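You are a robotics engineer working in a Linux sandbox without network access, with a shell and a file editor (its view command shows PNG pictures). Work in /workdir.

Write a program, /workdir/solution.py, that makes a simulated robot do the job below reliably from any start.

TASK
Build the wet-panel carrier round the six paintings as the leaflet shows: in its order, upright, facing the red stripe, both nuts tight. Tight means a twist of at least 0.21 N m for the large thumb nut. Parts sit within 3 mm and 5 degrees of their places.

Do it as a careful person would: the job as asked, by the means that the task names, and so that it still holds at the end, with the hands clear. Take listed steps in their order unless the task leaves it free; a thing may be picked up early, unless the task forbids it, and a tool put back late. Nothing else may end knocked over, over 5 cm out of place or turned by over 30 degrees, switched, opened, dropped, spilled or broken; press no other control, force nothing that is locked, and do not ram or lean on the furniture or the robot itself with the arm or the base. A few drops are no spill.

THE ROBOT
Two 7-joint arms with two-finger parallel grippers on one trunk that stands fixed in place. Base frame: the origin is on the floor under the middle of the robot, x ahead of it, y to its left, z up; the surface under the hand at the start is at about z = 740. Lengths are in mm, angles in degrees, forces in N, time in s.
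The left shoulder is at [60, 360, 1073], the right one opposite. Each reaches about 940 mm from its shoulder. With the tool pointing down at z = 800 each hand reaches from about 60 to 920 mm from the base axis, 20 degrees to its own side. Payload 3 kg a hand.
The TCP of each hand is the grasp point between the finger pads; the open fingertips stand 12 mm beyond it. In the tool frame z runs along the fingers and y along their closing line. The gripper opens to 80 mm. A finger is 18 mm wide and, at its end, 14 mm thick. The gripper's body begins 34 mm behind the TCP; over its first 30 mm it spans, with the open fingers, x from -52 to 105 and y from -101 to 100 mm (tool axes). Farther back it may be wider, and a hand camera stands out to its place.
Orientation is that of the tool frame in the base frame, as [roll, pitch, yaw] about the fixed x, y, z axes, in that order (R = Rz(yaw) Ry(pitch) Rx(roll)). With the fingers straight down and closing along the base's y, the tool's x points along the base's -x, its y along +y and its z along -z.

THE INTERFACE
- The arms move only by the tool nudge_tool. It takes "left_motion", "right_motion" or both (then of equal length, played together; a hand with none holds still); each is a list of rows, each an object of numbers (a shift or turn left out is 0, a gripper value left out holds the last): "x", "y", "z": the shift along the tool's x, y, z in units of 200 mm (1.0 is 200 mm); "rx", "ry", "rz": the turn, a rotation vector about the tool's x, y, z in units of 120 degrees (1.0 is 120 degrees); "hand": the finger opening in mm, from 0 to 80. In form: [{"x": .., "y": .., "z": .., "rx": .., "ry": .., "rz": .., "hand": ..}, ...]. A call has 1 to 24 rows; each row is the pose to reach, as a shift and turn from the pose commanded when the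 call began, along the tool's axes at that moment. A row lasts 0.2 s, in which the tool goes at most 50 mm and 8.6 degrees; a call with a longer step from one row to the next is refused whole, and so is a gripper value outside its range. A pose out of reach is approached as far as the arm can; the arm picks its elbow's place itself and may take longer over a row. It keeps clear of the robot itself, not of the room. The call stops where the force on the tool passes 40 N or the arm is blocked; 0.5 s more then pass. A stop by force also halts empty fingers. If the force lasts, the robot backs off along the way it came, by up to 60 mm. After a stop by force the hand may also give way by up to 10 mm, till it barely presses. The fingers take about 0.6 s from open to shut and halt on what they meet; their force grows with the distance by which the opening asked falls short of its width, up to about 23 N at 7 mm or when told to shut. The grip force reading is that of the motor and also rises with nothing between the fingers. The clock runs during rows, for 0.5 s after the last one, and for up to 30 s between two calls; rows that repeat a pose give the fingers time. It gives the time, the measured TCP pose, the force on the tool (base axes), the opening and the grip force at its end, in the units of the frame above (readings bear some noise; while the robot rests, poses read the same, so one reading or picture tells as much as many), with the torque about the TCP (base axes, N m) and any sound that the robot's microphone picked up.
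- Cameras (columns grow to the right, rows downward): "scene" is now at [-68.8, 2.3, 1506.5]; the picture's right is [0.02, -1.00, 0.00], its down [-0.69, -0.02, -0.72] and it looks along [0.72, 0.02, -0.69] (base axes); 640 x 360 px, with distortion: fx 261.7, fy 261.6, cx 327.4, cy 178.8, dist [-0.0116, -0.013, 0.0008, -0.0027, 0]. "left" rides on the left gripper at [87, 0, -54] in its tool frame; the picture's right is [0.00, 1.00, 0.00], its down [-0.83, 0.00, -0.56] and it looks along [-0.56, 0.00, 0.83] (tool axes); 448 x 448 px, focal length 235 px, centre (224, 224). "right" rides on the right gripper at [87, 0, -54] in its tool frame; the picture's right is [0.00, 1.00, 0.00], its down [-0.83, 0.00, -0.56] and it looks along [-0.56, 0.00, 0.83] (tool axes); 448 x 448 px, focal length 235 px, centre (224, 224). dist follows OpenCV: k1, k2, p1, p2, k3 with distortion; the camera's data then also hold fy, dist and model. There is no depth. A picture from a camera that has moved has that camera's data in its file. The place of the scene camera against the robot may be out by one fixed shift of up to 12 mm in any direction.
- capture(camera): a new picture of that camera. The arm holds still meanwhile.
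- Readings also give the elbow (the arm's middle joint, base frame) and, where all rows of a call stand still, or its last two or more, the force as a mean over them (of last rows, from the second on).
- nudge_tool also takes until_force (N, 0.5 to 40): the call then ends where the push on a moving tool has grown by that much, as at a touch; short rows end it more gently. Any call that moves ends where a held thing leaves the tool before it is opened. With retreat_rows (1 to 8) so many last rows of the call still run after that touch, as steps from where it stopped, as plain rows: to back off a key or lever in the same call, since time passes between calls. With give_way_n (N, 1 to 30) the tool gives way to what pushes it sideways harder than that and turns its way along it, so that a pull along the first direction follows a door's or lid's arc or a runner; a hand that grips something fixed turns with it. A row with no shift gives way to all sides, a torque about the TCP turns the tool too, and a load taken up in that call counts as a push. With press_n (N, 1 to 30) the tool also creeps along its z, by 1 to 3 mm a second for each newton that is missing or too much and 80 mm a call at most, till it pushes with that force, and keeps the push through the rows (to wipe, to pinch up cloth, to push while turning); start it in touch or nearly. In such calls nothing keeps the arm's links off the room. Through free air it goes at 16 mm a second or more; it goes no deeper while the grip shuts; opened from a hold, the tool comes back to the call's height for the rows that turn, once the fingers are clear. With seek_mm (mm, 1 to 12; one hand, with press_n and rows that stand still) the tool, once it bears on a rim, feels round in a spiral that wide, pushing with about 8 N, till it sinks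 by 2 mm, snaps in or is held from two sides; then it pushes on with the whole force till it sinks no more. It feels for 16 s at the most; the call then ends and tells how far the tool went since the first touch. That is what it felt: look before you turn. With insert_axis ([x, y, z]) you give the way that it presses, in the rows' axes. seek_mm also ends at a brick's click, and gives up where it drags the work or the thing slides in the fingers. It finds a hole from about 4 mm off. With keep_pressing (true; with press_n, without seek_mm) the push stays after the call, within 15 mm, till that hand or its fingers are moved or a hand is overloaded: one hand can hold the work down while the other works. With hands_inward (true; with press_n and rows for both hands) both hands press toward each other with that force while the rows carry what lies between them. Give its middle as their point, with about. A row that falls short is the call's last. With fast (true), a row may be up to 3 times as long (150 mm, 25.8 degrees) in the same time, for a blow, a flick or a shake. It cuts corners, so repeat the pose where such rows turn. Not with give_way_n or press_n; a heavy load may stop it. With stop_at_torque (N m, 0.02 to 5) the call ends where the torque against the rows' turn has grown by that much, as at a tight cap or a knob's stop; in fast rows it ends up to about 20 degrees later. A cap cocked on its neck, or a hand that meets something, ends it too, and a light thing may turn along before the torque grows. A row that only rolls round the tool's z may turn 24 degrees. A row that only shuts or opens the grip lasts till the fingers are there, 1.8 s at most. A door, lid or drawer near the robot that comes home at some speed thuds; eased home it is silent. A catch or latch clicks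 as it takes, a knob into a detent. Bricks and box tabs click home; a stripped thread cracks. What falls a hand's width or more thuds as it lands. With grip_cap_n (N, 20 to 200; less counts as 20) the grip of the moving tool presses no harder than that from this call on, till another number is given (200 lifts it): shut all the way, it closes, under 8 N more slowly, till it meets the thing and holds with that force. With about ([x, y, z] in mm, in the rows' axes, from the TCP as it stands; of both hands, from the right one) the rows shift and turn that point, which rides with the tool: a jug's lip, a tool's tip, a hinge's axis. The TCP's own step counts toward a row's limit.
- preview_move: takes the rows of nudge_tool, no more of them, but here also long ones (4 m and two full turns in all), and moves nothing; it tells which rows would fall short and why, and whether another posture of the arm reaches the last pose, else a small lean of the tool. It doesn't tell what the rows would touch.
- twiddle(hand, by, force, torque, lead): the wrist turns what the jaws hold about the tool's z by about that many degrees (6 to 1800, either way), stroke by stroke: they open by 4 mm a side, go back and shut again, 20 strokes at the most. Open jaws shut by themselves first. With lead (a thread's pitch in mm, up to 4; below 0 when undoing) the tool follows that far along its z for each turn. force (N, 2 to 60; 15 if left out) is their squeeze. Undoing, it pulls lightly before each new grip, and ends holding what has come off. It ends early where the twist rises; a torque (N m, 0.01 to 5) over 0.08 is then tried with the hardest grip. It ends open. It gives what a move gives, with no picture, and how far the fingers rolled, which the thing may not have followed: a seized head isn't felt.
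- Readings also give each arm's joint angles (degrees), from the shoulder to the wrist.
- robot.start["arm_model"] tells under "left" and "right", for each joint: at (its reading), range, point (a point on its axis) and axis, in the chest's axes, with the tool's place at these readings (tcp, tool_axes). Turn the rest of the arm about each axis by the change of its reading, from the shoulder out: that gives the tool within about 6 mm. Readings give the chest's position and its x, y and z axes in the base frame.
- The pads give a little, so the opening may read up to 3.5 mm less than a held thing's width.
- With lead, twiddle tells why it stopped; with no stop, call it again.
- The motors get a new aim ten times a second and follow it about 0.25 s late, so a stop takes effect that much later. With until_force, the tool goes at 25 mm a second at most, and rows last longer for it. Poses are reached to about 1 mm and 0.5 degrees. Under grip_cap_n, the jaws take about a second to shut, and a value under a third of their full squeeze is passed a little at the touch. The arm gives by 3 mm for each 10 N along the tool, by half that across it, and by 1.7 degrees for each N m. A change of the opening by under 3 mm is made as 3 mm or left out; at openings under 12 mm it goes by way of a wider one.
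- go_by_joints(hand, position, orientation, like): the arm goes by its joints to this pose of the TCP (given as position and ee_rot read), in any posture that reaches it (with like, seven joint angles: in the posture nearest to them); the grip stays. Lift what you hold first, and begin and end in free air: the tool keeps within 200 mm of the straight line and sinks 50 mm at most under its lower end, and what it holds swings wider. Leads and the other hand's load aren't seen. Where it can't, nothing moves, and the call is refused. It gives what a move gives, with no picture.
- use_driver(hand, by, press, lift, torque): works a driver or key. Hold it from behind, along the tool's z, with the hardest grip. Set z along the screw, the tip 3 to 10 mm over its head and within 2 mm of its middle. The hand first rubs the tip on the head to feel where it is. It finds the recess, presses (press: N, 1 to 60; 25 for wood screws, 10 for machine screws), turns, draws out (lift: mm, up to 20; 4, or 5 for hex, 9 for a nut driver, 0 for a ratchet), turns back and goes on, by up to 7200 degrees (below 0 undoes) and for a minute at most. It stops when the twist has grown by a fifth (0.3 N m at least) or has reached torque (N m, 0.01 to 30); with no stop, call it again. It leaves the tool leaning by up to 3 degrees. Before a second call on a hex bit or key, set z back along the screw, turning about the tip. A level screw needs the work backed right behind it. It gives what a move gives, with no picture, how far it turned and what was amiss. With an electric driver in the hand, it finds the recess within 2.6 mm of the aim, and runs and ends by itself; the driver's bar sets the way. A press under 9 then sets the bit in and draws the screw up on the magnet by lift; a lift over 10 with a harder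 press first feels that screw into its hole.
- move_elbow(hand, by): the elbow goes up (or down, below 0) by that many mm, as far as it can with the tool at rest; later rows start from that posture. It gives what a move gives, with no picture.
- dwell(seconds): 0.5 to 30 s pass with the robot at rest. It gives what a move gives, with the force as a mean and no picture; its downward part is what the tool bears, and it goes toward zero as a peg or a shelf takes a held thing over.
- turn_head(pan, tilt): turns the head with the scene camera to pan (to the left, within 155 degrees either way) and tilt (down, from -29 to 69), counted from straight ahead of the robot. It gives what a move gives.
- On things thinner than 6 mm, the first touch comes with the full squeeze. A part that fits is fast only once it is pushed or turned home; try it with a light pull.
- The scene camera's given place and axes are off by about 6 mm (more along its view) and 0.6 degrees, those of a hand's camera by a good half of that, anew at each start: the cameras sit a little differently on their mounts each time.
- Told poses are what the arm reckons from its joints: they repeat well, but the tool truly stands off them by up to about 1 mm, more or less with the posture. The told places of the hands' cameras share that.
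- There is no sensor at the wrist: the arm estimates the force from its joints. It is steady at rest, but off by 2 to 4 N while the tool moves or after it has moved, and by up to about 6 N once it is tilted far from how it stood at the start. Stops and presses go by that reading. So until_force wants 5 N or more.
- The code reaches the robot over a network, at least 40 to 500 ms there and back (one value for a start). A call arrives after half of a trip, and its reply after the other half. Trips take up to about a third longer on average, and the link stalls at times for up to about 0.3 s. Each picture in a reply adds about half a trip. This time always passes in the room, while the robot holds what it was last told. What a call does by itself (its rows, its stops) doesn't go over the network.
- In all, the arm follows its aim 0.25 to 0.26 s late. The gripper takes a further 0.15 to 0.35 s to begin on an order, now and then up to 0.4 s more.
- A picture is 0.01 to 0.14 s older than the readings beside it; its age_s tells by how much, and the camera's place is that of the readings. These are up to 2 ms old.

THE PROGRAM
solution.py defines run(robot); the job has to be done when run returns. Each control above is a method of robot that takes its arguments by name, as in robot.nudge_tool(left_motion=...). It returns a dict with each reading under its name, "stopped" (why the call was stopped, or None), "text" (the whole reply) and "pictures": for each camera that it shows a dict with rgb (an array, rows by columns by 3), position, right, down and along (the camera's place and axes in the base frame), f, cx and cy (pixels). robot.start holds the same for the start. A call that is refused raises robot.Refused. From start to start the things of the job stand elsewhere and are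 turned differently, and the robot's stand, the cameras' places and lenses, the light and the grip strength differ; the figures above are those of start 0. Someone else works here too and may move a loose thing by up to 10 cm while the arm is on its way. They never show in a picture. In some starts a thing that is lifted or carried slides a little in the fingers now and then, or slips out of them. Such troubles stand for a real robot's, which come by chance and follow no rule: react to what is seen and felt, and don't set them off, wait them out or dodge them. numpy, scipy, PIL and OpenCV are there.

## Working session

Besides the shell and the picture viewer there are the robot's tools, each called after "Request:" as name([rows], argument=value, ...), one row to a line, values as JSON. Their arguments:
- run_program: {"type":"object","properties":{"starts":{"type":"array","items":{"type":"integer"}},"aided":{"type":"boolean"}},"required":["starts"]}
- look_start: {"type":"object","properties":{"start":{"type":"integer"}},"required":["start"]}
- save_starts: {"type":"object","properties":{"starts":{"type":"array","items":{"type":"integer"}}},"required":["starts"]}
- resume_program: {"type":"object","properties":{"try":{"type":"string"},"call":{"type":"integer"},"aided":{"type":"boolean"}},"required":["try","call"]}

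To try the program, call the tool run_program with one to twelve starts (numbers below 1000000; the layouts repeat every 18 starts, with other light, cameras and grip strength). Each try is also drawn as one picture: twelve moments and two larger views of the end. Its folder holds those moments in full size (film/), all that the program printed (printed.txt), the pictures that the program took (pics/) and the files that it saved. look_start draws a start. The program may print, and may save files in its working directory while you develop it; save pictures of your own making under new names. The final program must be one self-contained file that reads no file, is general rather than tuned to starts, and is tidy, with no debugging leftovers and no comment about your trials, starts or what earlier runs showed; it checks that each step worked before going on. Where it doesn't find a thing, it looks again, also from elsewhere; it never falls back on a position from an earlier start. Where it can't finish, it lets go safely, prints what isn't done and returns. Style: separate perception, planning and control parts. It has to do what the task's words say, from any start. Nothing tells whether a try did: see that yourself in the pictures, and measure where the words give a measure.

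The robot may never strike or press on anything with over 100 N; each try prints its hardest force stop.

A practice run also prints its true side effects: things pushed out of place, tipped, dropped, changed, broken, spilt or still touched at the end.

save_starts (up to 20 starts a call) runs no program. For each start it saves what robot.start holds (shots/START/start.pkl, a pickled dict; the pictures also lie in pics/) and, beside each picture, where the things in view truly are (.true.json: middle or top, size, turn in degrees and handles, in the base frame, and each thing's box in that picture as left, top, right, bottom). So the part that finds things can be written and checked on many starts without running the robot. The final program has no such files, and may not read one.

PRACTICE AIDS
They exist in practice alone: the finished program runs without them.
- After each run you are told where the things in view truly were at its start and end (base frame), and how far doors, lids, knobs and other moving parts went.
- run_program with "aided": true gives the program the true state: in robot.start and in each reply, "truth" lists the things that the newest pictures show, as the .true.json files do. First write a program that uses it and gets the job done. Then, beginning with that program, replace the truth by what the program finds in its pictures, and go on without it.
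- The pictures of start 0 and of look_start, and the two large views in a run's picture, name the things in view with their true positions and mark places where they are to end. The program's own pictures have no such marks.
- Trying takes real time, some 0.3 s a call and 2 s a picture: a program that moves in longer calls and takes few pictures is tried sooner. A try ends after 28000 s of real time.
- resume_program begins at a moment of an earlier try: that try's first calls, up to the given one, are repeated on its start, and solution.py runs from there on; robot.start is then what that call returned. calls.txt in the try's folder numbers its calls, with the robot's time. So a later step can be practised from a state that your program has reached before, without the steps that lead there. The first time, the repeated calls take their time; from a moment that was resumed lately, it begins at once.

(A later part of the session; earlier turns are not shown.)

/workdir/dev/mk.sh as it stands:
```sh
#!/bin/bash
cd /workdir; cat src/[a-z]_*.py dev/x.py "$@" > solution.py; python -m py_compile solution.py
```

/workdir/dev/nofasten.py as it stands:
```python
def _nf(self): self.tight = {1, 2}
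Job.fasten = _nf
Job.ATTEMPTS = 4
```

```bash
cd /workdir && cat src/e_planning.py
```

```text
# =====================================================================================
# Planning: grips, places and the site to build on
# =====================================================================================

Grip = namedtuple("Grip", "cost end pose")
Choice = namedtuple("Choice", "cost hand part grip seat")
Chore = namedtuple("Chore", "part goal")
Stroke = namedtuple("Stroke", "hand grip side shift poses")

# For each kind: the opening to come with, the width between the pads, the opening to let go with, the
# lift that frees it, and the heights above its seat at which it goes in and at which it may be let go.
Handling = namedtuple("Handling", "opening width release lift entry drop")
HANDLING = {
    "wall": Handling(44, 16, 30, 18, 14, 0),
    "guard": Handling(16, 4, 12, 22, 120, 35),
    "painting": Handling(24, 4, 12, 22, 120, 35),
    "bar": Handling(70, 48, 62, 12, 54, 0),
    "handle": Handling(34, 12.4, 26, 12, 42, 0),
    "nut": Handling(44, 27, 38, 12, 25, 7),
    "floor": Handling(36, 6, 30, 0, 0, 0),
}
SMALL = ("nut", "handle", "bar")

# The leaflet's steps: the name of the part, and its places on the floor, each with the poses that fill it.
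LEAFLET = [("wall", [[frame(side * WALL_X, 0, FLOOR_TOP, 90 + 90 * side)] for side in (-1, 1)]),
           ("guard", [[frame(0, y, FLOOR_TOP, turn) for turn in (0, 180)] for y in GROOVE_Y[[0, -1]]])]
LEAFLET += [(colour + " painting", [[frame(0, y, FLOOR_TOP)]])
            for colour, y in zip(("purple", "blue", "green", "yellow", "orange", "red"), GROOVE_Y[1:])]
LEAFLET += [("bar", [[frame(0, 0, BAR_SEAT, turn) for turn in (0, 180)]]),
            ("handle", [[frame(0, 0, HANDLE_SEAT, turn) for turn in (0, 180)]]),
            ("nut", [[frame(side * ROD_X, 0, NUT_SEAT, turn) for turn in range(0, 360, 45)] for side in (-1, 1)])]


def grip_list(ends, *ways):
    """Grips from each end of a part. A way is a cost, a shift along the part, a height and a lean."""
    return sorted((Grip(cost, end, frame(yaw=end) @ tool_pose(shift, 0, height, 0, lean))
                   for end in ends for cost, shift, height, lean in ways), key=lambda grip: grip.cost)


GRIPS = {
    "wall": grip_list((90, -90), (0, -36, 88, 0), (1, -50, 88, 0), (2, 36, 88, 0), (3, -27, 107, 0), (4, -45, 100, 15)),
    "guard": grip_list((0, 180), (0, 0, 22, -20), (1, 71, 30, -55), (1.5, 76, 33, -55), (2, 78, 35, -48), (3, 79, 38, -38)),
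    "painting": grip_list((0, 180), (0, 0, 80, 0), (1, -20, 80, 0)),
    "bar": grip_list((0, 180), (0, -30, 13.5, 0), (0.5, -52, 13.5, 0), (0.5, -5, 13.5, 0), (1.5, 25, 13.5, 0),
                     (2, 52, 13.5, 0), (2, -48, 15.5, 15), (3, 45, 16.5, -30)),
    "handle": grip_list((0, 180), (0, -15, 42, 0), (0.5, 0, 42, 0), (1, -22, 42, 0), (1.5, 22, 42, 0), (2, -22, 42, 15)),
    "nut": grip_list(range(0, 360, 15), (0, 0, 14, 0), (2, -1, 16, 14), (2, 1, 16, -14), (4, 2, 17, -28)),
    "floor": grip_list(range(0, 360, 30), (0, 0, 143, 0), (1, 0, 143, -18), (2, 0, 143, -35), (2, 0, 150, 0)),
}
# Half the angle of one turn of a nut, and how far behind a drawn rod the floor's point of turning lies.
SWING = 44.0
TRAIL = 245.0


def middle_grip(grip):
    """The grip on a guard's middle that faces the same way as another grip."""
    return next(middle for middle in GRIPS["guard"] if middle.end == grip.end)


def empty_room(hand, parts):
    return Room(hand, parts, PARK, {name: 80.0 for name in HANDS})


def strain(room, poses, opening, enough=12.0):
    """The cost of coming near the limits of reach and room at these poses; infinite beyond them."""
    reach = min(reach_left(room.hand, pose) for pose in poses)
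    if reach < 4:
        return np.inf
    spare = min(room.spare(pose, opening, loaded=False) for pose in poses)
    return np.inf if spare < 2 else (max(24 - reach, 0) / 10) ** 2 + (max(enough - spare, 0) / 5) ** 2


def taking_poses(pose, grip, kind):
    tool = pose @ grip.pose
    return [tool, tool @ frame(z=-25), raised(tool, HANDLING[kind].lift + 15)]


def seating_strain(room, kind, grip, floor, seat):
    """The cost of bringing a part to its seat with a grip."""
    handling = HANDLING[kind]
    if floor is None:
        return strain(room, taking_poses(seat, grip, kind), handling.release)
    tool = floor @ seat @ (middle_grip(grip) if kind == "guard" else grip).pose
    return strain(room, [raised(tool, height) for height in (handling.drop, handling.entry)], handling.release, 4.0)


def choose(parts, part, seats, floor=None, moved=None):
    """The best hand, grip and seat for a part. The seats count from the floor's pose, or else lie on the table.

    moved is a holder that goes along with the part.
    """
    best = Choice(np.inf, None, part, None, None)
    for hand in HANDS:
        room = empty_room(hand, [thing for thing in parts if not thing.rides_on(moved or part)])
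        bias = np.linalg.norm(part.world()[:3, 3] - shoulder(hand)) / 2000
        for grip in GRIPS[part.kind]:
            if grip.cost + bias >= best.cost:
                break
            cost = grip.cost + bias + strain(room, taking_poses(part.world(), grip, part.kind), HANDLING[part.kind].opening)
            for seat in seats:
                total = cost + seating_strain(room, part.kind, grip, floor, seat) if cost < best.cost else np.inf
                if total < best.cost:
                    best = Choice(total, hand, part, grip, seat)
    return best


def of_kind(parts, *kinds):
    return [part for part in parts if part.kind in kinds]


def floor_of(parts):
    return of_kind(parts, "floor")[0]


def open_steps(parts):
    """The leaflet's steps that are still to do: the parts that are left for each, and its empty places."""
    floor = floor_of(parts)
    for name, places in LEAFLET:
        named = [part for part in parts if part.name == name]
        empty = [seats for seats in places
                 if not any(part.parent is floor and np.linalg.norm((part.pose - seats[0])[:2, 3]) < 8 for part in named)]
        if empty:
            yield [part for part in named if part.parent is not floor], empty


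def pairing(parts, left, places):
    """The cheapest way to share out the places of a step among the parts that are left for it."""
    floor = floor_of(parts).pose
    ways = [[choose(parts, part, seats, floor) for part, seats in zip(order, places)] for order in itertools.permutations(left)]
    return min(ways, key=lambda choices: sum(min(choice.cost, 1000) for choice in choices))


def next_choice(parts, left, places):
    return min(pairing(parts, left, places), key=lambda choice: choice.cost)


def turning_choice(parts, side):
    """The cost, the hand and the yaw on the floor about which it can turn a nut to and fro."""
    floor, answers = floor_of(parts).pose, []
    for hand, yaw in itertools.product(HANDS, (0, 180)):
        poses = [floor @ tool_pose(side * ROD_X, 0, NUT_SEAT + 20, yaw + turn) for turn in (-SWING, 0, SWING)]
        answers.append((strain(empty_room(hand, of_kind(parts, "leaflet")), poses, 38)
                        - min(reach_left(hand, pose) for pose in poses) / 2000, hand, yaw))
    return min(answers)


def rehearse(parts):
    """Puts the walls and panels among these parts in their places. Returns the cost, and the hand's boxes at the grips."""
    total, boxes = sum(turning_choice(parts, side)[0] for side in (-1, 1)), []
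    while total < np.inf:
        left, places = next(open_steps(parts), ([], []))
        if not left or left[0].kind in SMALL:
            break
        choice = next_choice(parts, left, places)
        total += choice.cost
        if choice.hand:
            taking = choice.part.world() @ choice.grip.pose
            boxes += [(taking, PALM_BOXES), (taking, finger_boxes(HANDLING[choice.part.kind].opening))]
            choice.part.parent, choice.part.pose = floor_of(parts), choice.seat
    return total, boxes


def loose(parts):
    """The small parts that lie on the table."""
    return [part for part in of_kind(parts, *SMALL) if part.parent is None]


def footprints(parts, base, poses):
    """The boxes of a thing on the table and of all that it bears, at each of the poses."""
    return [(pose @ inverse(base.pose) @ part.world(), part.shape.hull) for pose in poses for part in parts if part.rides_on(base)]


def lies_in(area, part, pose):
    """Whether a part keeps to the area, save for a rim so narrow that it would stand firm at a table's edge."""
    corners = apply(pose, box_corners(np.array(part.shape.bounds)) * 0.8)[:, :2]
    return bool((corners >= area[0]).all() and (corners <= area[1]).all())


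def perch(parts, area, choice):
    """A free place on the table where a guard can stand while the fingers slide from its corner to its middle, or None."""
    guard, room = choice.part, empty_room(choice.hand, [part for part in parts if part is not choice.part])
    start, corner, middle = guard.world(), choice.grip.pose, middle_grip(choice.grip).pose
    grid = itertools.product(np.arange(area[0][0], area[1][0], 15), np.arange(area[0][1], area[1][1], 30), range(-90, 91, 15))
    spots = sorted((np.hypot(x - start[0, 3], y - start[1, 3]) / 200 + abs(turn) / 60, x, y, turn) for x, y, turn in grid)
    best = (np.inf, None)
    for cost, x, y, turn in spots:
        spot = frame(x, y, TABLE, yaw_of(start) + turn)
        if cost > best[0]:
            break
        if lies_in(area, guard, spot) and Solids([(spot, guard.shape.hull)]).gap_to(room.things) > 20:
            poses = [spot @ corner, blend(choice.hand, spot @ corner, spot @ middle, 0.5), spot @ middle]
            cost += strain(room, poses + [raised(pose, 40) for pose in poses[::2]], HANDLING["guard"].opening, 20.0)
            best = min(best, (cost, spot), key=lambda answer: answer[0])
    return best[1]


def rack_goal(parts, rack):
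    """Where a rack has to be drawn to, across its paintings' faces, for all of them to be in reach; None if they are."""
    def reach(pose):
        return min((max(min(reach_left(hand, tool) for tool in taking_poses(pose @ part.pose, grip, "painting"))
                        for hand in HANDS for grip in GRIPS["painting"])
                    for part in of_kind(parts, "painting") if part.parent is rack), default=np.inf)

    poses = [rack.pose @ frame(y=shift) for shift in sorted(range(-150, 151, 5), key=abs)]
    return None if reach(rack.pose) > 8 else next((pose for pose in poses if reach(pose) > 24), None)


def rods_of(floor):
    return apply(floor, [(-ROD_X, 0, 0), (ROD_X, 0, 0)])


def site_miss(floor, site):
    return np.linalg.norm(rods_of(floor) - rods_of(site), axis=1)


def drawn(floor, side, shift):
    """The floor's poses while one of its rods is drawn by a shift; it follows like a trailer."""
    rod, tail = apply(floor, [(side * ROD_X, 0, 0), (side * (ROD_X - TRAIL), 0, 0)])
    count, poses = int(np.linalg.norm(shift) / 12) + 1, []
    for _ in range(count):
        rod = rod + shift / count
        ahead = unit(rod - tail)
        tail = rod - TRAIL * ahead
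        poses.append(frame(*(rod - ROD_X * ahead), np.degrees(np.arctan2(side * ahead[1], side * ahead[0]))))
    return poses


def next_stroke(parts, floor, site):
    """The pull at a rod that takes the floor from this pose nearest to its site; None if no rod can be held."""
    options = []
    for side, miss in zip((-1, 1), rods_of(site) - rods_of(floor)):
        shift = miss * min(1, 55 / max(abs(miss @ floor[:3, 1]), 1), 130 / max(np.linalg.norm(miss), 1))
        poses = drawn(floor, side, shift)
        options.append((np.linalg.norm(site_miss(poses[-1], site)), side, shift, poses))
    others = [part for part in parts if not part.rides_on(floor_of(parts))]
    for left, side, shift, poses in sorted(options, key=lambda option: option[0]):
        if left > np.linalg.norm(site_miss(floor, site)) - 3:
            break
        best = (np.inf, None, None)
        for hand in HANDS:
            room = empty_room(hand, others)
            for grip in GRIPS["floor"]:
                tool = floor @ frame(side * ROD_X) @ grip.pose
                cost = grip.cost + np.linalg.norm(tool[:3, 3] - shoulder(hand)) / 2000 + abs(wrap(grip.end - 90 - 90 * side)) / 400
                if cost < best[0]:
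                    cost += strain(room, [tool, tool @ frame(z=-60), frame(*shift) @ tool], HANDLING["floor"].opening)
                    best = min(best, (cost, hand, frame(side * ROD_X) @ grip.pose), key=lambda answer: answer[0])
        if best[1]:
            return Stroke(best[1], best[2], side, shift, poses)
    return None


def floor_way(parts, site, fixed):
    """The number of strokes and the floor's poses on its way to a site, clear of the fixed solids; None if there is none."""
    floor = floor_of(parts)
    poses, wanted = [floor.pose], min(Solids(footprints(parts, floor, [floor.pose])).gap_to(fixed) - 2, 12)
    for count in range(9):
        if site_miss(poses[-1], site).max() < 7:
            return count, poses[1:] + [site] * (count > 0)
        stroke = next_stroke(parts, poses[-1], site)
        if stroke is None or Solids(footprints(parts, floor, stroke.poses)).gap_to(fixed) < wanted:
            break
        poses += stroke.poses
    return None


def likely_sites(parts, area, fixed):
    """Poses of the floor at which both hands reach all over it, with a rough cost; the cheapest first."""
    floor, small = floor_of(parts), [Solids.of_parts([part]) for part in loose(parts)]
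    sites = [(0.0, floor.pose)]
    for dx, dy, turn in itertools.product(range(-220, 101, 20), range(-200, 201, 25), (0, -12, 12, -25, 25, -40, 40)):
        site = frame(dx, dy) @ floor.pose @ frame(yaw=turn)
        reach = min(max(reach_left(hand, site @ tool_pose(0, y, 230, yaw)) for yaw in (0, 180)) for hand in HANDS for y in (-45, 45))
        if reach > 4 and lies_in(area, floor, site) and site_miss(floor.pose, site).max() > 15:
            solids = Solids(footprints(parts, floor, [site]))
            if solids.gap_to(fixed) > 14:
                sites.append((2 + site_miss(floor.pose, site).sum() / 80 + 3 * (max(24 - reach, 0) / 10) ** 2
                              + sum(3 * (solids.gap_to(part) < 12) for part in small), site))
    return sorted(sites, key=lambda entry: entry[0])


def later_cost(built, part):
    """The cost of taking a small part to the place that falls to it, once the parts that come before it are in theirs."""
    there = list(built)
    for left, places in open_steps(built):
        if part in left:
            return next(choice.cost for choice in pairing(there, left, places) if choice.part is part)
        for thing, seats in zip(left, places):
            there[there.index(thing)] = Part(thing.kind, seats[0], floor_of(built))


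def free_spot(now, built, index, area, keep_out):
    """A pose on the table to which a small part can be put now, and from where it can be taken later."""
    part, twin = now[index], built[index]
    others = Solids.of_parts([thing for thing in now if thing is not part])
    grid = itertools.product(np.arange(area[0][0], area[1][0], 14), np.arange(area[0][1], area[1][1], 25))
    spots = [frame(x, y, TABLE, yaw) for x, y in grid for yaw in ([0] if part.kind == "nut" else (90, 60, 120, 0))]
    best, tried = (np.inf, None), []
    for spot in sorted(spots, key=lambda spot: np.linalg.norm(spot[:3, 3] - part.pose[:3, 3])):
        solids = Solids([(spot, part.shape.hull)])
        gap = min(solids.gap_to(keep_out), solids.gap_to(others)) if lies_in(area, part, spot) else 0
        if gap < 16:
            continue
        twin.pose = spot
        cost = later_cost(built, twin) + max(30 - gap, 0) / 10
        if cost < best[0]:
            cost += choose(now, part, [spot, spot @ frame(yaw=180)]).cost - first_cost(now, part)
        best = min(best, (cost, spot), key=lambda answer: answer[0])
        tried.append(cost)
        if best[0] < 1.2 + len(tried) / 25:
            break
    twin.pose = part.pose
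    return best[1]


def first_cost(parts, part):
    """The cost of taking a part from where it is."""
    return choose(parts, part, [part.world()]).cost


def clearing(parts, area, goals, sweep):
    """What it costs to build with the floor and the racks at their goals, and the small parts to put aside first."""
    now, swept = copy.deepcopy(parts), Solids(sweep)
    in_way = [part for part in loose(now) if Solids.of_parts([part]).gap_to(swept) < 10]
    for absent in (in_way, loose(now)):
        built = copy.deepcopy(now)
        for part, goal in goals:
            built[parts.index(part)].pose = goal
        cost, boxes = rehearse([twin for part, twin in zip(now, built) if part not in absent])
        if cost < np.inf:
            break
    else:
        return np.inf, []
    hands, chores = Solids(boxes), []
    keep_out = Solids(sweep + boxes + footprints(built, floor_of(built), [floor_of(built).pose]))
    for _ in range(6):
        costs = {index: later_cost(built, built[index]) for index, part in enumerate(now) if part in loose(now)}
        troubled = [index for index in costs if costs[index] > 6 or now[index] in in_way
                    or Solids.of_parts([now[index]]).gap_to(hands) < 2]
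        if not troubled:
            return cost + sum(costs.values()) + 3 * len(chores), chores
        movable = (index for index in troubled if first_cost(now, now[index]) < np.inf)
        index, spot = next(((index, spot) for index in movable for spot in [free_spot(now, built, index, area, keep_out)]
                            if spot is not None), (None, None))
        if spot is None:
            break
        now[index].pose = built[index].pose = spot
        in_way = [part for part in in_way if part is not now[index]]
        chores.append(Chore(parts[index], spot))
    return np.inf, []


def feasible(parts):
    """Whether all the open steps can be done with things as they stand."""
    built = copy.deepcopy(parts)
    return rehearse(built)[0] < np.inf and all(later_cost(built, part) < np.inf for part in loose(built))


def preparation(parts, area):
    """The chores that bring everything within reach: small parts aside, the floor to its site, the racks nearer.

    None if no way is found.
    """
    floor = floor_of(parts)
    pulls = [Chore(rack, goal) for rack in of_kind(parts, "rack") for goal in [rack_goal(parts, rack)] if goal is not None]
    rack_sweep = [box for rack, goal in pulls for box in footprints(parts, rack, [rack.pose, goal])]
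    fixed = Solids(rack_sweep + [(part.world(), part.shape.hull) for part in parts
                                 if not part.rides_on(floor) and part.kind not in SMALL])
    best, rehearsed = (np.inf, None), 0
    for rough, site in likely_sites(parts, area, fixed):
        if rough > best[0] or rehearsed >= (8 if best[1] else 40):
            break
        found = floor_way(parts, site, fixed)
        if found is None:
            continue
        count, poses = found
        drags = [Chore(floor, site)] * (count > 0) + pulls
        cost, chores = clearing(parts, area, drags, rack_sweep + footprints(parts, floor, poses))
        DEBUG.append(("site", rough, site, count, cost, len(chores)))  #dbg
        best = min(best, (cost + 1.5 * count, chores + drags if cost < np.inf else None), key=lambda answer: answer[0])
        rehearsed += 1
    return best[1]
```

```bash
cd /workdir && cat dev/x.py dev/r.sh dev/n.sh; sed -i 's/^Job.ATTEMPTS = 4/Job.ATTEMPTS = 12/' dev/nofasten.py; dev/mk.sh dev/y.py dev/nofasten.py; wc -l solution.py
```

```text
# ---- development harness (never part of the final file)
import pickle, time
np.set_printoptions(precision=2, suppress=True, linewidth=200)
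SHOTS = []
def log(*a):
    open('log.txt', 'a').write(' '.join(map(str, a)) + '\n')
def desc(T):
    e = Rotation.from_matrix(T[:3, :3]).as_euler('xyz', degrees=True)
    return '(%.2f %.2f %.2f | yaw %.2f p %.2f r %.2f)' % (*T[:3, 3], e[2], e[1], e[0])
class Spy:
    def __init__(s, robot): s.r = robot; s.start = robot.start; s.start.setdefault('arm_model', pickle.load(open('/workdir/shots/3/start.pkl', 'rb'))['arm_model']); s.Refused = robot.Refused; s.n = 0; s.last = robot.start
    def __getattr__(s, name):
        f = getattr(s.r, name)
        def call(**kw):
            s.n += 1
            try: rep = f(**kw)
            except s.Refused as e: log('  #%d REFUSED' % s.n, name, e); raise
            if name == 'capture':
                rep['readings'] = {k: v for k, v in s.last.items() if k not in ('pictures', 'truth', 'text', 'arm_model')}
                SHOTS.append((str(s.n), kw['camera'], rep)); log('  #%d capture %s shot %d' % (s.n, kw['camera'], len(SHOTS) - 1))
            elif name != 'preview_move':
                s.last = rep
                if name != 'dwell':
                    h = kw.get('hand') or ('left' if 'left_motion' in kw else 'right')
                    log('  #%d %s %s' % (s.n, name[:5], h[0]), len(kw.get(h + '_motion', [])), {k: (np.round(v) if k == 'like' else v) for k, v in kw.items() if 'motion' not in k and k not in ('hand', 'position', 'orientation')} or '', rep[h + '_position'], rep[h + '_ee_rot'], 'F', rep[h + '_contact_force'], 'M', rep[h + '_moment'], 'gap', rep[h + '_finger_gap'], 'q', np.round(rep[h + '_joint angles']).astype(int), 't', rep['t'], rep['stopped'] or '')
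                    extra = [l for l in rep['text'].split('\n') if not l.startswith(('t:', 'left_', 'right_', 'chest', 'head', 'left j', 'right j', 'truth', 'stops so far'))]
                    if extra: log('     ', ' | '.join(extra)[:500])
            return rep
        return call
def save_shots(): pickle.dump(SHOTS, open('shots.pkl', 'wb'))
def truth_scene(start):
    import sys; sys.path.insert(0, '/workdir/dev')
    from truth import things
    T = things(start % 18)
    kinds = {'carrier floor': 'floor', 'grooved end wall': 'wall', 'plywood guard': 'guard', 'landscape painting': 'painting', 'clamping bar': 'bar', 'carrying handle': 'handle', 'large thumb nut': 'nut'}
    out = []
    for t in T:
        if t['name'] not in kinds: continue
        k = kinds[t['name']]
        z = t['foot_top_z'][0] + (TENON if k == 'wall' else 0)
        p = Part(k, frame(t['centre'][0], t['centre'][1], z, t['yaw'])); out.append(p)
        if k == 'wall': out.append(Part('stand', frame(t['centre'][0], t['centre'][1], TABLE, t['yaw'])))
        if k == 'guard': out.append(Part('rack', p.pose @ frame(0, -SLOT_Y[0], -SLOT_FLOOR)))
    return out
def survey(a, start):
    sc = truth_scene(start); V = []
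    for h in HANDS: a.move(h, raised(a.tools[h], 1080 - a.tools[h][2, 3]), PARK[h])
    for h in HANDS:
        s = SIDE[h]
        for x, y, z, yaw, pitch in ((480, 520, 1100, -10, -10), (600, 330, 1080, -70, -10), (620, 130, 1100, -30, -20), (600, 130, 1080, 60, -10)):
            a.move(h, tool_pose(x, y * s + 50, z, yaw * s, pitch)); V.append(a.picture(h))
        a.move(h, PARK[h])
    fr = {p: (3, 3, 0, 0, 0, 2) for p in sc}; fr.update({a.cameras[h]: (3, 3, 3, .4, .4, .4) for h in HANDS})
    refine(V, sc, fr, tolerances=(4, 3, 2, 1))
    fr.update({v: VIEW_SLACK for v in V}); refine(V, sc, fr, tolerances=(1, .7))
    for h in HANDS: log(h, to_twist(a.cameras[h].pose))
    return sc
def dump(a, sc, name):
    idx = {p: i for i, p in enumerate(sc)}
    pickle.dump(dict(parts=[(p.kind, p.pose, idx.get(p.parent, p.parent) if p.parent is not None else None, p.name) for p in sc], cams={k: c.pose for k, c in a.cameras.items()}), open(name + '.pkl', 'wb'))
    log('=== dump', name, 'at call', a.robot.n)
def load(a, path):
    d = pickle.load(open(path, 'rb')); sc = [Part(k, p, par, n) for k, p, par, n in d['parts']]
    for p in sc:
        if isinstance(p.parent, int): p.parent = sc[p.parent]
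    for k, p in d['cams'].items(): a.cameras[k].pose = p
    return sc
def run_test(robot):
    try: test(Spy(robot))
    finally: save_shots()
def kind(sc, k, key=lambda p: -p.pose[1, 3]): return sorted([p for p in sc if p.kind == k], key=key)
#!/bin/bash
# short report of run $1: per start, key notes
for f in /workdir/runs/$(printf %03d $1)_start*; do echo "--- $(basename $f): $(tail -n 1 $f/printed.txt)"; grep '^N' $f/log.txt | sed -e 's/^N //' -e 's/  */ /g' -e 's/np.float64//g' -e 's/\[ /[/g' -e 's/ \]/]/g' | grep -E "${2:-trouble|plan}" | cut -c1-${3:-220}; done
#!/bin/bash
# notes of run $1 (start $2), optional grep pattern $3
f=$(ls -d /workdir/runs/$(printf %03d $1)_start$2* | tail -1)
grep '^N' $f/log.txt | sed -e 's/^N //' -e 's/  */ /g' -e 's/np.float64//g' -e 's/\[ /[/g' -e 's/ \]/]/g' | grep -E "${3:-.}"
2423 solution.py
```

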